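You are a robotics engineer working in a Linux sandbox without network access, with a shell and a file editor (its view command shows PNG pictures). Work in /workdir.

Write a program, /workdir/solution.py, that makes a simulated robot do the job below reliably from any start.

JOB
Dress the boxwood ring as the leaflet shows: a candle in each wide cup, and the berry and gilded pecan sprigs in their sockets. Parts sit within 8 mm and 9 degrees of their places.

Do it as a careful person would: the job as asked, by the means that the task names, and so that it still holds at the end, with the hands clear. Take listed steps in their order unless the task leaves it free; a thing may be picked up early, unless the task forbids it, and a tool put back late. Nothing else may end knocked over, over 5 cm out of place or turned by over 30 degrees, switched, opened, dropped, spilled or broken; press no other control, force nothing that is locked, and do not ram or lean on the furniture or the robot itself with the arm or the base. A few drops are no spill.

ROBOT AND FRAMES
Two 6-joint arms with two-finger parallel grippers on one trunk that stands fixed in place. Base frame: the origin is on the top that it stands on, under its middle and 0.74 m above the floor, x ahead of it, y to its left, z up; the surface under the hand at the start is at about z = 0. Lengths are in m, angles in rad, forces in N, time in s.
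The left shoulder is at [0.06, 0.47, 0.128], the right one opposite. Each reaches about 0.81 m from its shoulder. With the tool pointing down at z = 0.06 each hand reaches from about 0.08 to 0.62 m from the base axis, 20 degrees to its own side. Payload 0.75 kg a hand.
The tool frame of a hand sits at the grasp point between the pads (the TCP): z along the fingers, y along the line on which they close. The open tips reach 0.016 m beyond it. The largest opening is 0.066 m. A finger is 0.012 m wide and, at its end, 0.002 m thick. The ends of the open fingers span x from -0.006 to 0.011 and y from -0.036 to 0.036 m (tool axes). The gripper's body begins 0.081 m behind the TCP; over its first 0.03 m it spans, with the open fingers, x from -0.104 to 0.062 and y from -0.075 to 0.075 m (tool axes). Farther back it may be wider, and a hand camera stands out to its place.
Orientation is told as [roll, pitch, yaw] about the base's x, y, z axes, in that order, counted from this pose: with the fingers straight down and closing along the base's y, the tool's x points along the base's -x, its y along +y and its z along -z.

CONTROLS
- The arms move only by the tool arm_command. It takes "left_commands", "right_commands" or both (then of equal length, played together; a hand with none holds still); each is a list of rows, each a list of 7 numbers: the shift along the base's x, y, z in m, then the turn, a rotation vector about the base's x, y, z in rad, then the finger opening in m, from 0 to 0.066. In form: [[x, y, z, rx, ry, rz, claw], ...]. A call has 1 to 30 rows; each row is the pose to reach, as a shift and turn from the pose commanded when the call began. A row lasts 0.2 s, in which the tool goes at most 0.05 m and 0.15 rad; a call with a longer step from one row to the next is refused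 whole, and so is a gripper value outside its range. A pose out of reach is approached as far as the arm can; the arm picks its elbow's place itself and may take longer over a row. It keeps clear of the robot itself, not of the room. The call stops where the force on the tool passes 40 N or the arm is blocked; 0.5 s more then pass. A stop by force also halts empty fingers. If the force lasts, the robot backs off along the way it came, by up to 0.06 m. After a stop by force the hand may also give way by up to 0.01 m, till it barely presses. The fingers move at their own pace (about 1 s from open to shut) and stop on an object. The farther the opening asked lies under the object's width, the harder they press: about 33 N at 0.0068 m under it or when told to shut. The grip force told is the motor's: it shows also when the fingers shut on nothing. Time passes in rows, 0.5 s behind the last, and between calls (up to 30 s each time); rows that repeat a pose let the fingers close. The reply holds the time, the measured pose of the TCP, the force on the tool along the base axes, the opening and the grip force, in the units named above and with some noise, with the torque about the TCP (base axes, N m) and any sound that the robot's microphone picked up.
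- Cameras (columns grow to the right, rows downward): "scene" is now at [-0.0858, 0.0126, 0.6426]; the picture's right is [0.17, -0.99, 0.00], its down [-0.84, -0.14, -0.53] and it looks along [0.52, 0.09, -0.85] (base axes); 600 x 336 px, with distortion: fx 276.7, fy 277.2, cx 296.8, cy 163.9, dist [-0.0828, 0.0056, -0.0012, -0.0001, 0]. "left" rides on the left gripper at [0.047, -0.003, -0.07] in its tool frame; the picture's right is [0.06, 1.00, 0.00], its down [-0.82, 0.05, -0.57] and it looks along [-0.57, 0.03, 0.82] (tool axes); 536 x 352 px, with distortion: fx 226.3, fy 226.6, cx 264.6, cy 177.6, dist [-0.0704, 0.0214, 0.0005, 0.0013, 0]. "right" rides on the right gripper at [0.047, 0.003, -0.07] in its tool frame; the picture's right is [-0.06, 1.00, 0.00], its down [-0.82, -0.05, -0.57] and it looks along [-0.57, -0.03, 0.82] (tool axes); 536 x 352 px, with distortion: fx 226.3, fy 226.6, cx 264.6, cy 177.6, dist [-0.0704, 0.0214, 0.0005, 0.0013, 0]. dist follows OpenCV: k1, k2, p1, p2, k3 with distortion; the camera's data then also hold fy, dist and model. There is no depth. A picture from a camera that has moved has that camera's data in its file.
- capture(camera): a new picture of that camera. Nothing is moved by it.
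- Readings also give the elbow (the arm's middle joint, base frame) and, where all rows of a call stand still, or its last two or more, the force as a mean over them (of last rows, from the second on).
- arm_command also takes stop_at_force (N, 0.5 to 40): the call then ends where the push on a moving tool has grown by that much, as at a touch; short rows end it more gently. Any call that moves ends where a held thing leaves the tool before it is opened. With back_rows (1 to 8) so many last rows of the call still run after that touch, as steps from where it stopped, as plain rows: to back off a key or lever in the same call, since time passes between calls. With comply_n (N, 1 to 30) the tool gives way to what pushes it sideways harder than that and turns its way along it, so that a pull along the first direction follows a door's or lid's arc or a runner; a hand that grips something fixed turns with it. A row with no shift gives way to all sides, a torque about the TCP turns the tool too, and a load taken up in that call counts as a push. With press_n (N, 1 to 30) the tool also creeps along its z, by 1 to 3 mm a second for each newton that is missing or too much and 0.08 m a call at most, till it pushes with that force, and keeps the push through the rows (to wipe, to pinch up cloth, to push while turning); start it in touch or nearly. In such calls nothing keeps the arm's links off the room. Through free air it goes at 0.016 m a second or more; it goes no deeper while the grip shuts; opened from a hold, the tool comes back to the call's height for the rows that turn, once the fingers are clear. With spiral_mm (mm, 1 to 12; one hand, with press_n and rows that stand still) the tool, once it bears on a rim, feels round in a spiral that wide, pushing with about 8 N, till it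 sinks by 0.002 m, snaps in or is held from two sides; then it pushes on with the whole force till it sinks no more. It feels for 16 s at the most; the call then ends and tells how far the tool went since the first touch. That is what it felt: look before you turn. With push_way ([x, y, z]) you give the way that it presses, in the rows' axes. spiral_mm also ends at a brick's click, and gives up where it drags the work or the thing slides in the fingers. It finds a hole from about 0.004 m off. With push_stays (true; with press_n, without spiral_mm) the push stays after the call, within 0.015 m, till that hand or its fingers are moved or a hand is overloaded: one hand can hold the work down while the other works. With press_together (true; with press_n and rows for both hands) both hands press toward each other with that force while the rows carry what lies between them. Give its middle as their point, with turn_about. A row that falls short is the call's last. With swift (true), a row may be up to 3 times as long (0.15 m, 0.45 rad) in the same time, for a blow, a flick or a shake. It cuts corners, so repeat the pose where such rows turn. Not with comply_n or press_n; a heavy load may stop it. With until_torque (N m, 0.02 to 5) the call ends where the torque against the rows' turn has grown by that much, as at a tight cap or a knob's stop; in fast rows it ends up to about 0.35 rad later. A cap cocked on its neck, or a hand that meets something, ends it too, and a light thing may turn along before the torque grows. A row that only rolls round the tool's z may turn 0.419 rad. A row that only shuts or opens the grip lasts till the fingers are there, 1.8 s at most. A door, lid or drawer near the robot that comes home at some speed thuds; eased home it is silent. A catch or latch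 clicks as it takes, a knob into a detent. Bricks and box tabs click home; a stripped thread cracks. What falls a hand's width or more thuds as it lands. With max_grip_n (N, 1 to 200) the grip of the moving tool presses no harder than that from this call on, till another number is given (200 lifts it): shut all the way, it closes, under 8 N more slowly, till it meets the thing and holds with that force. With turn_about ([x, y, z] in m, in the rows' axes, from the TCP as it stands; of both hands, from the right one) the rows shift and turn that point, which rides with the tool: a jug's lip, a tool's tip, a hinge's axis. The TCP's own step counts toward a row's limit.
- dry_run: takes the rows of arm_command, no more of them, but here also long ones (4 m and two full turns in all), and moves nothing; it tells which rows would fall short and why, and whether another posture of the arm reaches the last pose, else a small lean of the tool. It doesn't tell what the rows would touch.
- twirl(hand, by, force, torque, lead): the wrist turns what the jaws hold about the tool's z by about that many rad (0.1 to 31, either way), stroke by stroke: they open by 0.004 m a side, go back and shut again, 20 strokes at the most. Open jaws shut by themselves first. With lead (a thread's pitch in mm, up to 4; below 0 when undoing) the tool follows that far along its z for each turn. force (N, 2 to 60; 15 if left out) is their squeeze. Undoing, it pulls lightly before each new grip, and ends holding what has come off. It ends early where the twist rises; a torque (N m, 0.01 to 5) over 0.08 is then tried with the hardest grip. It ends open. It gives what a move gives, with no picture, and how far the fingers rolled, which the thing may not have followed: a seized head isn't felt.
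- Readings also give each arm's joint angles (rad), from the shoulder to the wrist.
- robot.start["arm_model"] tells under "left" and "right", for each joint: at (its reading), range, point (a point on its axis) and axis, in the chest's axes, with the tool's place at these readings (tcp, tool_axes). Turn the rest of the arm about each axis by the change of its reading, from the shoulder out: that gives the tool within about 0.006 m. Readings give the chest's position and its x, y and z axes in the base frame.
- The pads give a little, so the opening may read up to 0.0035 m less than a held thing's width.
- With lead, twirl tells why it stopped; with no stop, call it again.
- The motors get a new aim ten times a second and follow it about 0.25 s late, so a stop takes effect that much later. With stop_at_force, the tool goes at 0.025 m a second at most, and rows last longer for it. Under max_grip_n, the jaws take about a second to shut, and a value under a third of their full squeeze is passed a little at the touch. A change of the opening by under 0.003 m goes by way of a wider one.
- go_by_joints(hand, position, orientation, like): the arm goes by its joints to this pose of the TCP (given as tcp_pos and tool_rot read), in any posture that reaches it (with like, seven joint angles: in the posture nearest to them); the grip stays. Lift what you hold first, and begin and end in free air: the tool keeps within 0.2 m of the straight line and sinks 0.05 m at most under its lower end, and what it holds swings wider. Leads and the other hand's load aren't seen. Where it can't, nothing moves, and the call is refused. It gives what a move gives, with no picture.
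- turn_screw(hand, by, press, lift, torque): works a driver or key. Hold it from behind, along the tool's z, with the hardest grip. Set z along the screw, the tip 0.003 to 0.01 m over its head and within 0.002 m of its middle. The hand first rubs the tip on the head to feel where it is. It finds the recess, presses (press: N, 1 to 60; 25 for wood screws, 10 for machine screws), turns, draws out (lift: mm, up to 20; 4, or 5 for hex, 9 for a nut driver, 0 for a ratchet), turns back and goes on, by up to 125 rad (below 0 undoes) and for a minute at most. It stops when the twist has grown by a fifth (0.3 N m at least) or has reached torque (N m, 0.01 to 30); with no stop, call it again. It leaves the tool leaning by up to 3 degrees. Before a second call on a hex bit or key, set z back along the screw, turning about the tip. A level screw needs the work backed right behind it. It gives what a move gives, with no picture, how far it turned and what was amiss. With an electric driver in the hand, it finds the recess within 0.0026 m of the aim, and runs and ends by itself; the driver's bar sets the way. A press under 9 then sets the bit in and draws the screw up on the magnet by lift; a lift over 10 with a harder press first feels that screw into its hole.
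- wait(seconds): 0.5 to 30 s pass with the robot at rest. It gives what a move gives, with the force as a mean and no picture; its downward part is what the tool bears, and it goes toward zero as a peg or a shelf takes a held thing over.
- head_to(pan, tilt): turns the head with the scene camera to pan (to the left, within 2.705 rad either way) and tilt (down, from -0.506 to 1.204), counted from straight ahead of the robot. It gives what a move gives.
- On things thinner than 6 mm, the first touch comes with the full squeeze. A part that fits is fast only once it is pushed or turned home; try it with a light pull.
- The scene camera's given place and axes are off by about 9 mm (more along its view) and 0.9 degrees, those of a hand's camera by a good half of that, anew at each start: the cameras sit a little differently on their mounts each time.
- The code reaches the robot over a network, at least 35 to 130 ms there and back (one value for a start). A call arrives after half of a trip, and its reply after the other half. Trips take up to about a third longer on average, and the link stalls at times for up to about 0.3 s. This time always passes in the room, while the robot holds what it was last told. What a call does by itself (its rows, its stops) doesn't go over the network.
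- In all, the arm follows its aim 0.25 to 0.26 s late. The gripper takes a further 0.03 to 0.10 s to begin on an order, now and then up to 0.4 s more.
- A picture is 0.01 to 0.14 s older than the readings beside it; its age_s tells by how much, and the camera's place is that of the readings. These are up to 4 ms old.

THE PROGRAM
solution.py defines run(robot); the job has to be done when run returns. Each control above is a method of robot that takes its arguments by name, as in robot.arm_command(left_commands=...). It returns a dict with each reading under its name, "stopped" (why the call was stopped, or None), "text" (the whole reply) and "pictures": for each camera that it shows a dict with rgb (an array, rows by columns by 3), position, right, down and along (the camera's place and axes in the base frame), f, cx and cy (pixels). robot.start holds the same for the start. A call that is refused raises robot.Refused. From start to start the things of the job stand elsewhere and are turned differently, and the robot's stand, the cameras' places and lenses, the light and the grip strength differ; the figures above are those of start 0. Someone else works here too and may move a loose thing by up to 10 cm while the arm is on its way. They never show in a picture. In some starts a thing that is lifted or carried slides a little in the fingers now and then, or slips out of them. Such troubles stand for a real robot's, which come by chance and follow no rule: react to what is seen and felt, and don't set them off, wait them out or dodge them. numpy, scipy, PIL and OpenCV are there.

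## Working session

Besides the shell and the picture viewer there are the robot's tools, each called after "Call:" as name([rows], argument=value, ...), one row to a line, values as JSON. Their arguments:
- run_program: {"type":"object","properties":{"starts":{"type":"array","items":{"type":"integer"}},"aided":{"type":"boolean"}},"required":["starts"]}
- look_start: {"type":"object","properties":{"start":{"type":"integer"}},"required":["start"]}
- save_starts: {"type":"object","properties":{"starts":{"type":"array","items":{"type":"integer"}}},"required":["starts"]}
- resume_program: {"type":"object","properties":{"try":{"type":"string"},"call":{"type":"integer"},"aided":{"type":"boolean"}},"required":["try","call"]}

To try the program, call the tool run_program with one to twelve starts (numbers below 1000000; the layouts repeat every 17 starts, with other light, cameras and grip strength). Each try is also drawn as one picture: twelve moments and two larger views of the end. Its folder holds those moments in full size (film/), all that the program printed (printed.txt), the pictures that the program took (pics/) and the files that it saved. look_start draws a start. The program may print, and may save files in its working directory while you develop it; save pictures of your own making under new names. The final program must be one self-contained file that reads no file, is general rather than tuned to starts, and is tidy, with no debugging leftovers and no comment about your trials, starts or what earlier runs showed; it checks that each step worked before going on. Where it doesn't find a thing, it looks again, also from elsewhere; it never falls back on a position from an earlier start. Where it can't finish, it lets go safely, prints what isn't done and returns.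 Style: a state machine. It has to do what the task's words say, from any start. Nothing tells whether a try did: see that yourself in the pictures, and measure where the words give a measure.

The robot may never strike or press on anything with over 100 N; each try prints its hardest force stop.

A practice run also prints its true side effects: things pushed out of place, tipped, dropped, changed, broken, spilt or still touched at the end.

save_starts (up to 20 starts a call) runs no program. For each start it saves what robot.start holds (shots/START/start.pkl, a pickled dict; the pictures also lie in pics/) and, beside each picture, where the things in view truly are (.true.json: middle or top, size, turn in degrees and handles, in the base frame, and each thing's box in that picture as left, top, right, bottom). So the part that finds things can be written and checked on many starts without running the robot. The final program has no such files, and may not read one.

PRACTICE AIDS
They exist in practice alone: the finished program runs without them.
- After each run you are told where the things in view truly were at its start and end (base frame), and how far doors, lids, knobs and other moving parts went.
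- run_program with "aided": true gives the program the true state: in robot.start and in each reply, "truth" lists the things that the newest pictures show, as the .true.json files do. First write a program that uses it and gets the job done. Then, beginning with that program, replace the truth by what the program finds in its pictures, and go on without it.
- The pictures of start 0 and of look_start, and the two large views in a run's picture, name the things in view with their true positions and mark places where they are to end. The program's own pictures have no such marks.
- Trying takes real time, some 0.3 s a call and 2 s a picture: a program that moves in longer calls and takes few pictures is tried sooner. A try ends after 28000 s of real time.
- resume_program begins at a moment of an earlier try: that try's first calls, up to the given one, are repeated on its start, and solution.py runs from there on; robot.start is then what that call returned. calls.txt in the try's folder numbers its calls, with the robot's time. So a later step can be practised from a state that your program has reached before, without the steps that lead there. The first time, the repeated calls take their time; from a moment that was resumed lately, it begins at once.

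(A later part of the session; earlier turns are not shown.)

```bash
cd /workdir/dev; cat parts/60*
```

```text
# ---------------------------------------------------------------- the job

HEAD_POSES = [(0.0, 1.05), (0.45, 1.05), (-0.45, 1.05), (0.0, 0.8), (0.0, 1.2)]
RING_VIEWS = [(1.1, 0.3, 0.3), (0.0, 0.1, 0.25), (0.5, 0.35, 0.22), (1.0, 0.55, 0.24), (1.6, 0.1, 0.24),
              (2.2, 0.3, 0.25)]
LOOSE_VIEWS = [(0.0, -0.2), (1.5, 0.2), (-1.5, 0.2), (0.0, 0.35), (2.6, 0.3), (-2.6, 0.3), (0.8, 0.5), (-0.8, 0.5)]
PICK_ROOM, RELEASE_ROOM = 0.014, 0.01
TILTS = [(0, 0), (-0.08, 0), (0.08, 0), (0, 0.08), (0, -0.08)]
SIDESTEPS = [(0, 0), (0, 0), (-0.003, 0), (0.003, 0), (0, 0), (0, 0.003), (0, -0.003), (-0.006, 0), (0.006, 0)]
MOST_SETBACKS = 14


class Job:
    """The state machine: each state is a method that gives the next state, or None at the end."""

    def __init__(self, robot):
        self.robot, self.belief = robot, Belief()
        self.arms = [Arm(robot, side, self.belief) for side in ("right", "left")]
        self.head, self.room = Head(robot, self.belief), Room(self.belief, self.arms)
        self.seated, self.vain_spots = set(), []
        self.arm, self.part, self.seat, self.hold = self.arms[0], None, None, None
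        self.pick_azimuth = self.place_azimuth = 0.0
        self.calibrated = self.holding = self.gauged = False
        self.setbacks = self.vain_looks = self.misses = 0

    def run(self):
        state = self.prepare
        while state:
            try:
                state = state()
            except (Setback, self.robot.Refused) as trouble:
                print(f"{state.__name__}: {trouble}")
                self.setbacks += 1
                state = self.recover if self.setbacks < MOST_SETBACKS else self.give_up
        for kind in ORDER:
            if self.empty_seats(kind):
                print(f"Not done: {len(self.empty_seats(kind))} of 3 seats lack their {kind}.")

    # ---- states

    def prepare(self):
        """Clears the head's view and measures each hand's camera against its fingers."""
        self.look_from_head()
        for arm in self.arms:
            self.park(arm)
            any(measure_fingers(arm, arm.look()) for _ in range(2))
        return self.survey

    def survey(self):
        """Finds the ring and the parts that are still to be set."""
        view, ring = self.sight_ring()
        if not self.calibrated:
            self.belief.assume("ring", ring, [0.012, 0.012, 0.07])
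        elif length((ring - self.belief["ring"]) * [1, 1, SEAT_CIRCLE]) > 0.014:
            self.belief.assume("ring", ring, [0.005, 0.005, 0.05])
        self.take_stock(view)
        if not self.calibrated:
            return self.calibrate
        return self.carry_over if self.holding else self.choose

    def calibrate(self):
        """Measures the ring and the errors of the arms' joints, by looking at the seats from several sides."""
        before = self.belief["ring"]
        for arm in self.arms[::-1]:
            arm.forget_errors()
            good = 0
            for azimuth, lean, distance in RING_VIEWS:
                if self.visit(arm, arm.viewpoint([*self.belief["ring"][:2], 0.04], azimuth * arm.sign, lean, distance)):
                    good += track_ring(arm)
            if good < 2:
                raise Setback(f"the {arm.side} hand's camera does not find the seats")
            self.park(arm)
        view, ring = self.sight_ring()
        if length(ring[:2] - before[:2]) > 0.008:
            raise Setback("the ring moved while it was measured")
        self.head.align(view, [*ring[:2], FOLIAGE_HEIGHT], [*self.belief["ring"][:2], FOLIAGE_HEIGHT])
        self.calibrated = True
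        return self.survey

    def choose(self):
        """Chooses the next seat in the leaflet's order, and a part and an arm for it."""
        kind = self.next_kind()
        if kind is None:
            return None
        parts = [part for part in self.room.parts if part.kind == kind and part.place != SEATED]
        if not parts:
            self.vain_looks += 1
            raise Setback(f"no {kind} is in view")
        self.vain_looks, self.part = 0, parts[-1]
        self.arm = min(self.arms, key=lambda arm: length(self.part.foot - arm.shoulder))
        if self.part.place == LOOSE:
            return self.locate
        seat = max(self.empty_seats(kind), key=lambda seat: length(self.place_in(seat).foot - self.arm.shoulder))
        self.plan_pick(parts, [self.arm], [seat], GRIPS[kind])
        return self.inspect

    def inspect(self):
        """Looks at the part from close by, and settles how to take it."""
        self.travel(self.arm, behind(self.pick_pose(), STAND_OFF))
        self.sight_part(0.008)
        self.plan_pick([self.part], [self.arm], [self.seat], GRIPS[self.part.kind])
        return self.approach

    def locate(self):
        """Looks at a loose part from several sides, and settles how to take it."""
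        arm, part, spot, views = self.arm, self.part, self.part.at(0.055), []
        for azimuth, lean in LOOSE_VIEWS:
            if len(views) < 3 and self.visit(arm, arm.viewpoint(spot, bearing(spot - arm.shoulder) + azimuth, lean, 0.24)):
                views.append(arm.look())
        self.vain_spots.append(spot)
        if len(views) < 2:
            raise Setback(f"the loose {part.kind} is out of reach")
        nearer = unit(self.head.camera()[:3, 3] - spot)
        found, scores = Fitter(part.kind, *views).search(
            [guess for shift in (0, 0.02, 0.04) for guess in lying_at(part.kind, spot + shift * nearer)])
        note('locate', found.foot * 1e3, found.axis, scores)
        if scores.mean() < 0.35:
            raise Setback(f"no {part.kind} lies where one seemed to")
        self.vain_spots.pop()
        part.adopt(found)
        self.plan_pick([part], self.arms, self.empty_seats(part.kind), LOOSE_GRIPS[part.kind])
        return self.approach

    def approach(self):
        """Goes in along the fingers, measuring the part anew at each stop."""
        self.travel(self.arm, behind(self.pick_pose(), STAND_OFF))
        for spread, distance, tolerance in ((0.004, STAND_OFF / 2, 0.003), (0.003, 0, 0.002), (0.002, 0, 0.001)):
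            self.sight_part(spread)
            self.arm.settle(behind(self.pick_pose(), distance), tolerance=tolerance)
        if length(self.arm.miss(self.pick_pose())) > 0.006:
            raise Setback(f"the fingers do not get round the {self.part.kind}")
        return self.grasp

    def grasp(self):
        arm, part = self.arm, self.part
        hold = part.carried(inverse(arm.tool()))
        arm.grip(0)
        if not -0.005 < arm.width - GIRTH[part.kind] < 0.003:
            raise Setback(f"the fingers did not shut on the {part.kind}")
        self.hold = hold.carried(frame([0, -hold.grip_point[1], 0]))
        self.holding, self.gauged, self.misses = True, False, 0
        self.room.parts.remove(part)
        arm.glide(above(arm.tool(), LIFT), 0.008)
        return self.carry_over if self.sight_hold(arm.look(), 0.02) else self.gauge

    def gauge(self):
        """Shows the part to the other hand's camera, where the hand's own does not see how it is held."""
        arm, viewer = self.arm, self.room.other(self.arm)
        shown = Part(self.hold.kind, [*self.belief["ring"][:2], 0.17], HELD)
        self.travel(arm, tool_for(self.hold, shown, 0.45 * arm.sign))
        views = [arm.look()]
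        for azimuth in (0.7, 1.4):
            if self.visit(viewer, viewer.viewpoint(shown.at(0.04), azimuth * viewer.sign, 0.55, 0.29, 0.6)):
                views.append(viewer.look())
        self.park(viewer)
        self.check_hold()
        tool, pivot = arm.tool(), self.hold.grip_point
        found, scores = Fitter(self.hold.kind, *views).search(
            [self.hold.carried(tool @ frame(pivot, turn([0, swing, 0])) @ frame(-pivot))
             for swing in np.arange(-0.8, 0.9, 0.2)])
        note('gauge', (found.foot - self.hold.carried(tool).foot) * 1e3, np.degrees(found.axis[:2]), scores, len(views))
        if scores.mean() > 0.35:
            self.hold = found.carried(inverse(tool))
        self.gauged = True
        return self.carry_over

    def carry_over(self):
        """Carries the part to where the hand's camera sees its seat, and from there over the seat."""
        merit, azimuth = self.room.best_azimuth(self.arm, self.hold, self.place_in(self.seat),
                                                GIRTH[self.part.kind] + RELEASE_ROOM)
        if merit > -1:
            self.place_azimuth = azimuth
        for pose in self.lookouts()[:3]:
            self.travel(self.arm, pose)
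            view = self.arm.look()
            self.sight_hold(view)
            if self.sight_seat(view, 0.025):
                break
        else:
            self.misses += 1
            if self.misses == 1:
                raise Setback("the seat is not in view")
        self.travel(self.arm, self.place_pose(HOVER))
        return self.line_up

    def line_up(self):
        """Brings the part's lower end just over the mouth of its seat, seeing both in the same picture."""
        arm = self.arm
        arm.settle(self.place_pose(SEAT_DEPTH + 0.014), self.hold.foot, 0.003)
        view = arm.look()
        seen = self.sight_hold(view)
        self.sight_seat(view, 0.012)
        arm.settle(self.place_pose(SEAT_DEPTH + 0.005), self.hold.foot)
        if not (self.sight_hold(arm.look()) or seen or self.gauged):
            self.back_off()
            return self.gauge
        arm.settle(self.place_pose(SEAT_DEPTH + 0.005), self.hold.foot, 0.0015)
        return self.insert

    def insert(self):
        """Lowers the part into its seat; where it wedges, it is eased and lowered again at a slight tilt."""
        if self.lower(0.011):
            for tilt in TILTS:
                if self.lower(0.005, tilt) and self.lower(-0.001, tilt):
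                    return self.release
                self.lower(0.012)
        self.misses += 1
        self.arm.glide(above(self.arm.tool(), 0.02))
        if self.misses % 4 == 0:
            self.gauged = False
            raise Setback(f"the {self.part.kind} does not go into its seat")
        return self.line_up

    def release(self):
        self.arm.grip(GIRTH[self.part.kind] + RELEASE_ROOM)
        self.holding = False
        self.room.parts.append(self.place_in(self.seat))
        self.back_off()
        return self.verify

    def verify(self):
        placed = self.place_in(self.seat)
        found, scores = Fitter(placed.kind, self.arm.look()).fit(placed, swings(LEVEL, 0.05, 0) + shifts([UP], 0.002))
        note('ver', self.seat, (found.grip_point - placed.grip_point) * 1e3, scores)
        if scores[0] < 0.4 or length(found.grip_point - placed.grip_point) > 0.013:
            raise Setback(f"the {placed.kind} does not stand in its seat")
        self.seated.add(self.seat)
        self.park(self.arm)
        return self.survey

    def recover(self):
        """Takes the hands out of the way, with what they still hold."""
        self.holding = self.holding and self.has_part()
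        if not self.holding and self.arm.claw == 0:
            self.arm.grip(GIRTH[self.part.kind] + PICK_ROOM)
        self.back_off()
        for arm in (self.room.other(self.arm), self.arm):
            self.park(arm)
        return self.survey

    def give_up(self):
        """Puts a held part back where it came from, and clears the hand."""
        for step in (self.put_back, lambda: self.arm.grip(OPEN), self.back_off, lambda: self.park(self.arm)):
            try:
                step()
            except (Setback, self.robot.Refused) as trouble:
                print(f"give_up: {trouble}")
            self.holding = False

    # ---- seeing

    def look_from_head(self):
        pan, tilt = HEAD_POSES[self.vain_looks % len(HEAD_POSES)]
        self.robot.head_to(pan=pan, tilt=tilt)
        view = self.head.look()
        leaflet = find_leaflet(view)
        if leaflet is not None:
            self.room.leaflet = leaflet
        return view

    def sight_ring(self):
        view = self.look_from_head()
        ring = find_ring(view, self.seated, self.belief["ring"][2] if self.calibrated else 0.0)
        if ring is None:
            self.vain_looks += 1
            raise Setback("the ring is not in view")
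        return view, ring

    def take_stock(self, view):
        """Renews the list of parts; one that is missing from its block is taken to be hidden there."""
        parts, lacking = [self.place_in(seat) for seat in self.seated], {}
        for kind in ORDER:
            count = len(self.empty_seats(kind)) - (self.holding and self.part.kind == kind)
            found = find_standing(view, kind) if count else []
            found += [part for part in self.room.parts if part.kind == kind and part.place == STOCK
                      and all(length(part.foot - other.foot) > 0.04 for other in found)]
            parts += found[:count]
            lacking[kind] = count > len(found)
            note('stock', kind[0], len(found), count)

        def is_open(spot):
            sight = np.linspace(spot, view.eye, 200)
            return (self.room.to_fixtures(sight[:5]).min() > 0.005
                    and all(part.distance(sight).min() > 0 for part in parts)
                    and all(length(spot - vain) > 0.03 for vain in self.vain_spots))

        if self.calibrated and lacking.get(self.next_kind()):
            parts += find_loose(view, self.next_kind(), is_open)[:1]
        self.room.parts = parts
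        self.room.block_spots += [part.foot for part in parts if part.place == STOCK
                                  and all(length(part.foot - spot) > 0.03 for spot in self.room.block_spots)]

    def sight_part(self, spread):
        """Measures where the chosen part is; its neighbours in a block move with it."""
        part, moves = self.part, shifts(LEVEL, spread) + shifts([UP], 0.001)
        if part.place == STOCK:
            guess = part.posed([*part.foot[:2], BLOCK_FLOOR], UP)
        else:
            guess, moves = part, moves + swings([np.cross(part.axis, UP)], 10 * spread, GRIP_HEIGHT[part.kind])
        found, scores = Fitter(part.kind, self.arm.look()).fit(guess, moves)
        note('part', (found.foot - part.foot) * 1e3, scores, found.foot * 1e3)
        if scores.mean() < 0.42:
            self.room.parts.remove(part)
            raise Setback(f"the {part.kind} is not where it was")
        for other in self.room.parts:
            if other is not part and other.place == part.place == STOCK and length(other.foot - part.foot) < 0.17:
                other.foot = other.foot + found.foot - part.foot
        part.adopt(found)

    def sight_hold(self, view, tilt=0.05):
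        """Measures how the part lies in the fingers; tells whether its lower end was seen."""
        self.check_hold()
        tool = self.arm.tool()
        part, fitter = self.hold.carried(tool), Fitter(self.hold.kind, view)
        before = fitter.match(part)
        found, scores = fitter.fit(part, slides(part, view.eye, tilt))
        note('hold', (found.foot - part.foot) * 1e3, np.degrees(found.axis[:2]), before, scores)
        if scores[0] > 0.35 and scores.mean() > max(before.mean() + 0.08, 0.5):
            self.hold = found.carried(inverse(tool))
        return scores[0] > 0.4

    def sight_seat(self, view, reach):
        """Measures where the seat is; tells whether it was seen."""
        mouth, share = find_mouth(view, self.belief["ring"], self.seat, reach)
        note('mouth', (mouth - self.mouth()) * 1e3, share)
        if share > 0.3:
            self.belief.loosen("ring", np.array([1, 1, 10]) * length(mouth - self.mouth()) / 3)
            measure_ring(self.arm, view, {self.seat: mouth}, 1)
        return share > 0.3

    def has_part(self):
        return self.arm.width > 0.6 * GIRTH[self.part.kind]

    def check_hold(self):
        if not self.has_part():
            raise Setback(f"the {self.part.kind} has slipped out")

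    # ---- planning

    def empty_seats(self, kind):
        return [seat for seat in range(9) if KIND_AT[seat] == kind and seat not in self.seated]

    def next_kind(self):
        return next((kind for kind in ORDER if self.empty_seats(kind)), None)

    def place_in(self, seat):
        return Part(KIND_AT[seat], seats_of(self.belief["ring"])[seat] - UP * SEAT_DEPTH, SEATED)

    def mouth(self):
        return seats_of(self.belief["ring"])[self.seat]

    def pick_pose(self):
        return tool_for(self.hold, self.part, self.pick_azimuth)

    def place_pose(self, height, tilt=(0, 0)):
        """The tool's pose with the held part this high over the floor of its seat; after misses, a little aside."""
        part, axes = self.place_in(self.seat), turn(UP * self.place_azimuth)
        foot = part.at(height) + axes @ [*SIDESTEPS[self.misses % len(SIDESTEPS)], 0]
        return tool_for(self.hold, part.posed(foot, axes @ unit(np.array([*tilt, 1]))), self.place_azimuth)

    def lookouts(self):
        """Free poses near the seat from which the hand's camera sees it past the held part, the nearest first."""
        arm, poses = self.arm, []
        hover = self.place_pose(HOVER, (max(lean_of(self.hold) - 0.8, 0), 0))
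        for shift in sorted(itertools.product((0, -0.03, -0.06, -0.1), (0, 0.035, -0.035), (0, 0.04)), key=length):
            pose = frame(turn(UP * self.place_azimuth) @ shift) @ hover
            q, view = arm.joints_for(pose, spare=0.02), arm.lens.seen_from(pose @ arm.camera_in_tool())
            sight = np.linspace(view.eye, self.mouth(), 30)
            if (q is not None and view.shows(view.project(self.mouth()), 30)
                    and all(part.distance(sight).min() > 0.003 for part in [*self.room.parts, self.hold.carried(pose)])
                    and self.room.clearance(arm, q, arm.width, hold=self.hold) > 0.006):
                poses.append(pose)
        note('lookouts', len(poses))
        return poses + [self.place_pose(HOVER)]

    def plan_pick(self, parts, arms, seats, grips):
        """Finds the part, arm, seat and grip that leave the most room, both at the part and at the seat."""
        kind, plans = parts[0].kind, []
        for arm in arms:
            arm.grip(GIRTH[kind] + PICK_ROOM)
        for lean, higher, shallower in grips:
            hold = hold_of(kind, lean, higher, shallower)
            for arm, seat in itertools.product(arms, seats):
                place = self.room.best_azimuth(arm, hold, self.place_in(seat), GIRTH[kind] + RELEASE_ROOM)
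                for part in parts if place[0] > -1 else []:
                    pick = self.room.best_azimuth(arm, hold, part, GIRTH[kind] + PICK_ROOM)
                    merit = min(pick[0], place[0]) - 0.02 * abs(lean - 0.52) - 0.7 * higher
                    if pick[0] > -1:
                        plans.append((merit, part, arm, seat, hold, pick[1], place[1]))
            if any(plan[0] > 0.04 for plan in plans):
                break
        if not plans:
            raise Setback(f"there is no free way to take a {kind}")
        best = max(plans, key=lambda plan: plan[0])
        self.part, self.arm, self.seat, self.hold, self.pick_azimuth, self.place_azimuth = best[1:]
        note('plan', self.arm.side, self.seat, best[0] * 1e3, lean_of(self.hold), length(self.hold.foot - PAD) * 1e3, np.degrees([self.pick_azimuth, self.place_azimuth]))

    # ---- moving

    def travel(self, arm, pose):
        goal = arm.joints_for(pose)
        if goal is None:
            raise Setback(f"a pose is beyond the {arm.side} arm's reach")
        arm.follow(self.room.route(arm, goal, self.hold if self.holding and arm is self.arm else None))
        if length(arm.miss(pose)) > 0.02:
            raise Setback(f"the {arm.side} arm did not arrive")

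    def visit(self, arm, pose):
        """Goes to a pose if there is ample room; tells whether it did."""
        free = self.room.gap_at(arm, [pose], arm.claw) > 0.015
        if free:
            self.travel(arm, pose)
        return free

    def lower(self, height, tilt=(0, 0)):
        """Moves the held part along its seat; tells whether it got down to this height."""
        pose = self.place_pose(height, tilt)
        self.arm.glide(pose, 0.004)
        self.check_hold()
        note('ins', height, self.arm.miss(pose, self.hold.foot) * 1e3, self.arm.force, tilt)
        return self.arm.miss(pose, self.hold.foot)[2] < 0.0037

    def back_off(self):
        """Leaves the things on the table: upward with a part, else backward along the fingers."""
        tool = self.arm.tool()
        if tool[2, 3] < 0.15:
            poses = [above(tool, distance / 2) if self.holding else behind(tool, distance)
                     for distance in STAND_OFF * np.array([1, 0.75, 0.5, 0.25])]
            self.arm.glide(next((pose for pose in poses if self.arm.joints_for(pose) is not None), tool))

    def put_back(self):
        if self.holding and self.has_part():
            self.back_off()
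            self.travel(self.arm, above(self.pick_pose(), LIFT))
            self.arm.settle(above(self.pick_pose(), SEAT_DEPTH + 0.002), self.hold.foot)
            self.arm.glide(self.pick_pose(), 0.004)

    def park(self, arm):
        self.travel(arm, frame([0.37, -0.44 * arm.sign, 0.25], leaning(0, 0.2)))
        arm.reset_aim()


def run(robot):
    Job(robot).run()
```

```bash
cd /workdir/dev; cat parts/10* parts/20*
```

```text
"""Dress the boxwood ring as its leaflet shows: berries, then pecans, then candles."""
import copy
import itertools
import re

import cv2
import numpy as np
from scipy import ndimage
from scipy.spatial.transform import Rotation

# ---------------------------------------------------------------- geometry

UP, LEVEL = np.array([0.0, 0.0, 1.0]), np.eye(3)[:2]
FINGERS_DOWN = np.diag([-1.0, 1.0, -1.0])


def turn(vector):
    return cv2.Rodrigues(np.asarray(vector, float))[0]


def turn_vector(matrix):
    return Rotation.from_matrix(matrix).as_rotvec()


def frame(position=(0, 0, 0), axes=np.eye(3)):
    pose = np.eye(4)
    pose[:3, :3], pose[:3, 3] = axes, position
    return pose


def nudge(six):
    """The pose of a shift and a rotation vector."""
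    return frame(six[:3], turn(six[3:]))


def inverse(pose):
    return frame(-pose[:3, :3].T @ pose[:3, 3], pose[:3, :3].T)


def carry(pose, points):
    return np.asarray(points) @ pose[:3, :3].T + pose[:3, 3]


def length(vectors):
    return np.linalg.norm(vectors, axis=-1)


def unit(vectors):
    return vectors / np.maximum(length(vectors), 1e-12)[..., None]


def heading(angles):
    """Level unit vectors at these angles from the base's x."""
    angles = np.asarray(angles, float)
    return np.stack([np.cos(angles), np.sin(angles), np.zeros_like(angles)], -1)


def bearing(vector):
    return np.arctan2(vector[1], vector[0])


def level_grid(xs, ys, height):
    return np.stack(np.broadcast_arrays(xs[:, None], ys, height), -1)


def leaning(azimuth, lean):
    """Tool axes with the fingers swung from straight down toward an azimuth."""
    return turn(UP * azimuth) @ turn([0, -lean, 0]) @ FINGERS_DOWN


def poses_between(start, end, stride, angle):
    """Even steps along the straight way to a pose, none of them longer than the stride or the angle."""
    shift, spin = end[:3, 3] - start[:3, 3], turn_vector(end[:3, :3] @ start[:3, :3].T)
    shares = np.linspace(0, 1, int(max(length(shift) / stride, length(spin) / angle)) + 2)[1:]
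    return [frame(start[:3, 3] + shift * share, turn(spin * share) @ start[:3, :3]) for share in shares]


def robust_fit(residuals, size, rounds=8):
    """Gauss-Newton from zero with a unit prior; gives the solution and its covariance."""
    z = np.zeros(size)
    for step in range(rounds):
        r = residuals(z)
        jacobian = np.column_stack([(residuals(z + d) - r) / 1e-4 for d in np.eye(size) * 1e-4])
        scale = max(2.0, 2.0 * np.median(np.abs(r)), 30.0 / 3 ** step)
        weighted = jacobian.T / (1 + (r / scale) ** 2)
        covariance = np.linalg.inv(np.eye(size) + weighted @ jacobian)
        change = covariance @ (z + weighted @ r)
        z = z - change
        if step > 2 and np.abs(change).max() < 2e-3:
            break
    return z, covariance


class View:
    """A picture with its lens and the pose from which it was taken."""

    def __init__(self, picture):
        self.rgb = np.asarray(picture["rgb"], np.float32)
        axes = np.column_stack([picture["right"], picture["down"], picture["along"]])
        self.pose = frame(picture["position"], Rotation.from_matrix(axes).as_matrix())
        self.focal = np.array([picture["f"], picture.get("fy", picture["f"])])
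        self.centre = np.array([picture["cx"], picture["cy"]])
        self.lens = np.array(picture.get("dist", np.zeros(5)), float)

    def seen_from(self, pose):
        view = copy.copy(self)
        view.pose = pose
        return view

    @property
    def eye(self):
        return self.pose[:3, 3]

    def distort(self, xy):
        k1, k2, p1, p2, k3 = self.lens
        x, y = xy[..., 0], xy[..., 1]
        r = np.minimum(x * x + y * y, 3.0)
        gain = 1 + r * (k1 + r * (k2 + r * k3))
        return np.stack([x * gain + 2 * p1 * x * y + p2 * (r + 2 * x * x),
                         y * gain + p1 * (r + 2 * y * y) + 2 * p2 * x * y], -1)

    def project(self, points):
        local = (np.asarray(points) - self.eye) @ self.pose[:3, :3]
        flat = np.clip(local[..., :2] / np.maximum(local[..., 2:], 1e-4), -8, 8)
        return self.distort(flat) * self.focal + self.centre

    def rays(self, pixels):
        seen = (np.asarray(pixels, float) - self.centre) / self.focal
        flat = seen
        for _ in range(12):
            flat = flat + seen - self.distort(flat)
        return unit(np.concatenate([flat, np.ones_like(flat[..., :1])], -1)) @ self.pose[:3, :3].T

    def on_level(self, pixels, height):
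        rays = self.rays(pixels)
        return self.eye + rays * ((height - self.eye[2]) / np.minimum(rays[..., 2:], -1e-3))

    def shows(self, pixels, margin=2):
        size = np.array(self.rgb.shape[1::-1])
        return ((pixels >= margin) & (pixels <= size - 1 - margin)).all(-1)


def sample(image, pixels):
    """The image at sub-pixel places of any array shape."""
    pixels = np.asarray(pixels, np.float32)
    flat = pixels.reshape(-1, 2)
    grid = np.concatenate([flat, np.zeros((-len(flat) % 512 or 512, 2), np.float32)]).reshape(-1, 512, 2)
    values = cv2.remap(image, grid, None, cv2.INTER_LINEAR, borderMode=cv2.BORDER_REPLICATE)
    return values.reshape((-1,) + image.shape[2:])[:len(flat)].reshape(pixels.shape[:-1] + image.shape[2:])


def outline_normals(view, points, tangents):
    """Pixels of outline points and the picture's normals to the outline there."""
    pixels = view.project(points)
    along = unit(view.project(points + tangents * 1e-4) - pixels)
    return pixels, np.stack([-along[..., 1], along[..., 0]], -1)


def steepest_rise(image, pixels, normals, reach):
    """Where the image rises most along each normal, and by how much per pixel."""
    steps = np.arange(-reach, reach + 0.01, 0.2)
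    profile = sample(image, pixels[:, None] + normals[:, None] * steps[:, None])
    slope = ndimage.gaussian_filter1d(profile, 3.5, axis=1, order=1) / 0.2
    best = slope.argmax(1)
    inner = (best > 2) & (best < len(steps) - 3)
    return pixels + normals * steps[best][:, None], slope.max(1) * inner


# ---------------------------------------------------------------- the arms

LINKS = np.array([(0, 0, 0), (0.05955, 0, 0.3), (0, 0, 0.2), (0, 0, 0.1), (0, 0, 0.1048), (0, 0, 0.095)])
JOINT_LOW = np.array([-3.0, -1.7, 0.3, -3.0, 0.16, -3.04])
JOINT_HIGH = np.array([3.0, 1.2, 3.0, 3.0, 2.17, 3.04])
OPEN = 0.066
LEEWAYS = np.arange(-0.01, 0.005, 0.002)
PLAY = np.radians([0.05, 0.05, 0.08, 0.35, 0.2, 0.25])


class Setback(Exception):
    """A step did not work out as it should."""


class Belief:
    """A joint Gaussian estimate of the calibration and of where things stand."""

    def __init__(self):
        self.mean, self.cov, self.slots = np.zeros(0), np.zeros((0, 0)), {}

    def __getitem__(self, name):
        return self.mean[self.slots[name]]

    def assume(self, name, value, spread):
        """Sets a quantity anew, unrelated to all others."""
        if name not in self.slots:
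            self.slots[name] = np.arange(len(spread)) + len(self.mean)
            self.mean = np.pad(self.mean, (0, len(spread)))
            self.cov = np.pad(self.cov, (0, len(spread)))
        self.fade(name, 0.0, spread)
        self.mean[self.slots[name]] = value

    def loosen(self, name, spread):
        self.cov[self.slots[name], self.slots[name]] += np.square(spread)

    def fade(self, name, keep, spread):
        slot = self.slots[name]
        self.mean[slot] *= keep
        self.cov[slot, :] *= keep
        self.cov[:, slot] *= keep
        self.cov[slot, slot] += (1 - keep ** 2) * np.square(spread)

    def given(self, names, residuals):
        """The belief after a measurement, stated as residuals that depend on the named slots."""
        slot = np.concatenate([self.slots[name] for name in names])
        root = np.linalg.cholesky(self.cov[np.ix_(slot, slot)] + 1e-14 * np.eye(len(slot)))
        gain = np.linalg.solve(root, self.cov[slot]).T
        after = copy.copy(self)

        def trial(z):
            after.mean = self.mean + gain @ z
            return residuals(after)

        z, spread = robust_fit(trial, len(slot))
        after.mean = self.mean + gain @ z
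        after.cov = self.cov - gain @ (np.eye(len(slot)) - spread) @ gain.T
        return after, float(length(z))

    def adopt(self, other):
        self.mean, self.cov = other.mean, other.cov


class Arm:
    """One arm: its kinematics, its calibration and moves that allow for its joints' friction."""

    def __init__(self, robot, side, belief):
        self.robot, self.side, self.belief = robot, side, belief
        self.sign = -1 if side == "left" else 1
        self.shoulder = np.add(robot.start["arm_model"][side]["point"][1], robot.start["chest position"])
        self.axes = np.array([(0, 0, self.sign), (0, 1, 0), (0, 1, 0), (0, 0, self.sign), (0, 1, 0),
                              (0, 0, self.sign)], float)
        self.slots = [side + " zeros", side + " play", side + " mount"]
        self.forget_errors()
        belief.assume(self.slots[2], 0, [0.004] * 3 + [0.007] * 3)
        self.q = np.zeros(6)
        self.read(robot.start)
        self.lens = View(robot.start["pictures"][side])
        self.mount = inverse(self.told) @ self.lens.pose
        self.claw, self.lag, self.fell_short = OPEN, np.zeros((2, 6)), False
        self.aim = self.aim_for(self.q)

    def forget_errors(self):
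        self.belief.assume(self.slots[0], 0, np.radians([1.3, 1.0, 1.2, 2.5, 2.5, 2.5]))
        self.belief.assume(self.slots[1], 0, PLAY)

    def read(self, reply):
        angles = reply[self.side + "_tool_rot"]
        self.told = frame(reply[self.side + "_tcp_pos"],
                          Rotation.from_euler("xyz", angles).as_matrix() @ FINGERS_DOWN)
        self.width = reply[self.side + "_width"]
        self.force = np.array(reply[self.side + "_ft_force"])
        coarse, fine = np.delete(reply[self.side + "_joint angles"], 2), self.backward(self.told)
        q = fine if fine is not None and np.abs(fine - coarse).max() < 0.05 else coarse
        self.belief.fade(self.slots[1], 0.97 * np.exp(-np.abs(q - self.q).sum() / 0.6), PLAY)
        self.q = q

    def chain(self, q):
        """The places of the six joints and the pose of the tool."""
        place, axes, places = self.shoulder, np.eye(3), []
        for axis, link, angle in zip(self.axes, LINKS, q):
            places.append(place)
            axes = axes @ turn(axis * angle)
            place = place + axes @ link
        return np.array(places), frame(place, axes)

    def forward(self, q):
        return self.chain(q)[1]

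    def backward(self, pose):
        """Joint angles (elbow up) for a pose of the tool, or None beyond the reach."""
        wrist = pose[:3, 3] - pose[:3, 2] * LINKS[4:, 2].sum() - self.shoulder
        upper, fore, span = length(LINKS[1]), LINKS[2:4, 2].sum(), length(wrist)
        if not 0.02 < span < upper + fore:
            return None
        crank, swing = np.arctan2(LINKS[1, 0], LINKS[1, 2]), np.arctan2(wrist[1], wrist[0])
        lift = (np.arctan2(length(wrist[:2]), wrist[2]) - crank
                - np.arccos((upper ** 2 + span ** 2 - fore ** 2) / (2 * upper * span)))
        bend = np.pi + crank - np.arccos((upper ** 2 + fore ** 2 - span ** 2) / (2 * upper * fore))
        m = (turn(UP * swing) @ turn([0, lift + bend, 0])).T @ pose[:3, :3]
        return np.array([swing * self.sign, lift, bend, np.arctan2(m[1, 2], m[0, 2]) * self.sign,
                         np.arccos(np.clip(m[2, 2], -1, 1)), np.arctan2(m[2, 1], -m[2, 0]) * self.sign])

    def error(self, belief=None):
        """True joint angles less the told ones."""
        belief = belief or self.belief
        return belief[self.slots[0]] + belief[self.slots[1]]

    def tool(self, belief=None):
        """The true pose of the tool."""
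        return self.forward(self.q + self.error(belief))

    def camera_in_tool(self, belief=None):
        error = (belief or self.belief)[self.slots[2]]
        return frame(self.mount[:3, 3] + error[:3], turn(error[3:]) @ self.mount[:3, :3])

    def camera(self, belief=None):
        return self.tool(belief) @ self.camera_in_tool(belief)

    def look(self):
        return View(self.robot.capture(camera=self.side)["pictures"][self.side]).seen_from(self.camera())

    def viewpoint(self, spot, azimuth, lean, distance, slant=0.26):
        """The tool's pose at which its camera sees a spot from a distance, at a slant from the fingers' way."""
        away = distance * np.array([np.sin(slant), 0, -np.cos(slant)])
        return frame(spot, leaning(azimuth, lean)) @ frame(away - self.mount[:3, 3])

    def joints_for(self, pose, spare=0.0):
        """Told joint angles at which the tool truly has this pose, or None."""
        q = self.backward(pose)
        if q is None:
            return None
        q = q - self.error()
        return q if (q > JOINT_LOW + spare).all() and (q < JOINT_HIGH - spare).all() else None

    def friction_band(self, q):
        """How far each joint rests beyond its aim after a move up, and after a move down."""
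        places, pose = self.chain(q)
        out = heading(q[0] * self.sign)
        shoulder, elbow = (places[3] - places[1]) @ out, (places[5] - places[2]) @ out
        wrist = (pose[:3, 3] - places[4]) @ out
        middle = np.array([0, 0.9 + 54 * shoulder, 31 * elbow, 0, 50 * wrist - 1.5, 0])
        half = np.array([4, 2.3 + 29 * abs(shoulder), 2 + 20 * abs(elbow), 2.3, 2, 3.3])
        return np.array([middle - half, middle + half]) * 1e-3

    def aim_for(self, q, way=0):
        """The pose to command, so that joints which go this way come to rest at these angles."""
        low, high = self.friction_band(q) + self.lag
        return self.forward(q - (low + high) / 2 - way * (low - high) / 2)

    def rows_for(self, aims):
        """Poses as rows, with rotation vectors that run on smoothly past half a turn."""
        rows, last = [], np.zeros(3)
        for aim in aims:
            spin = turn_vector(aim[:3, :3] @ self.aim[:3, :3].T)
            last = min(spin, spin - 2 * np.pi * unit(spin), key=lambda each: length(each - last))
            rows.append([*(aim[:3, 3] - self.aim[:3, 3]).tolist(), *last.tolist(), self.claw])
        return {self.side + "_commands": rows}

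    def play_rows(self, aims, **options):
        for first in range(0, len(aims), 30):
            batch = aims[first:first + 30]
            reply = self.robot.arm_command(**self.rows_for(batch), **options)
            self.read(reply)
            self.aim = batch[-1]
            if reply["stopped"]:
                self.aim = self.told
                raise Setback(f"the {self.side} arm stopped: {reply['stopped']}")
            self.fell_short = "out of reach" in reply["text"] and length((self.told - self.aim)[:3, 3]) > 0.002
            if self.fell_short:
                self.aim = self.aim_for(self.q)
                return

    def leeway(self, start, end):
        """How far the controller would let the tool go on, down and toward the arm's base, after a way."""
        inward = (self.shoulder - end[:3, 3]) * [1, 1, 0]
        if length(inward) > 0.2:
            return LEEWAYS[-1]
        aims = [self.forward(q) for q in np.linspace(self.q, self.joints_for(start), 8)]
        aims += [frame(step * (unit(inward) - UP)) @ self.aim_for(self.joints_for(end)) for step in LEEWAYS]
        short = re.search(r"\(row (\d+):", self.robot.dry_run(**self.rows_for(aims))["text"])
        return LEEWAYS[-1] if not short else LEEWAYS[max(int(short[1]) - 9, 0)] - 0.002

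    def follow(self, path, stride=0.04, **options):
        """Goes through joint angles, each joint's aim led by its friction; tells which way each went last."""
        last, aims = self.q, [self.aim]
        for q in path:
            way = np.where(np.abs(q - last) > 0.001, np.sign(q - last), 0)
            start, end = self.forward(last), self.forward(q)
            count = max(length(end[:3, 3] - start[:3, 3]) / stride, np.abs(q - last).max() / (3.5 * stride))
            for between in np.linspace(last, q, int(count) + 2)[1:]:
                aims += poses_between(aims[-1], self.aim_for(between, way), 0.045, 0.14)
            last = q
        self.play_rows(aims[1:], **options)
        return way

    def glide(self, pose, stride=0.015, **options):
        """Moves the tool along the straight way to a pose."""
        path = [self.joints_for(step) for step in poses_between(self.tool(), pose, 0.02, 0.1)]
        if path[-1] is None:
            raise Setback(f"a pose is beyond the {self.side} arm's reach")
        return self.follow([q for q in path if q is not None], stride, **options)

    def miss(self, pose, point=(0, 0, 0)):
        """How far a point of the tool is from where this pose has it."""
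        return carry(self.tool(), point) - carry(pose, point)

    def settle(self, pose, point=(0, 0, 0), tolerance=0.001):
        """Repeats the move to a pose, learning the joints' lag, till a point of the tool is near enough."""
        for _ in range(6):
            if length(self.miss(pose, point)) < tolerance:
                break
            goal = self.joints_for(pose)
            way = self.glide(pose)
            if self.fell_short:
                break
            self.lag += (way == [[1], [-1]]) * 0.25 * np.clip(self.q - goal, -0.006, 0.006)
            self.lag = np.clip(self.lag, -0.02, 0.02)

    def reset_aim(self):
        """Gives the controller an absolute aim, from which the relative rows count again."""
        aim, angles = self.told, Rotation.from_matrix(self.told[:3, :3] @ FINGERS_DOWN).as_euler("xyz")
        self.read(self.robot.go_by_joints(hand=self.side, position=aim[:3, 3].tolist(), orientation=angles.tolist(),
                                          like=np.insert(self.q, 2, 0).tolist()))
        self.aim = aim

    def grip(self, width):
        if width != self.claw:
            self.claw = float(width)
            self.play_rows([self.aim] * 2)
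```

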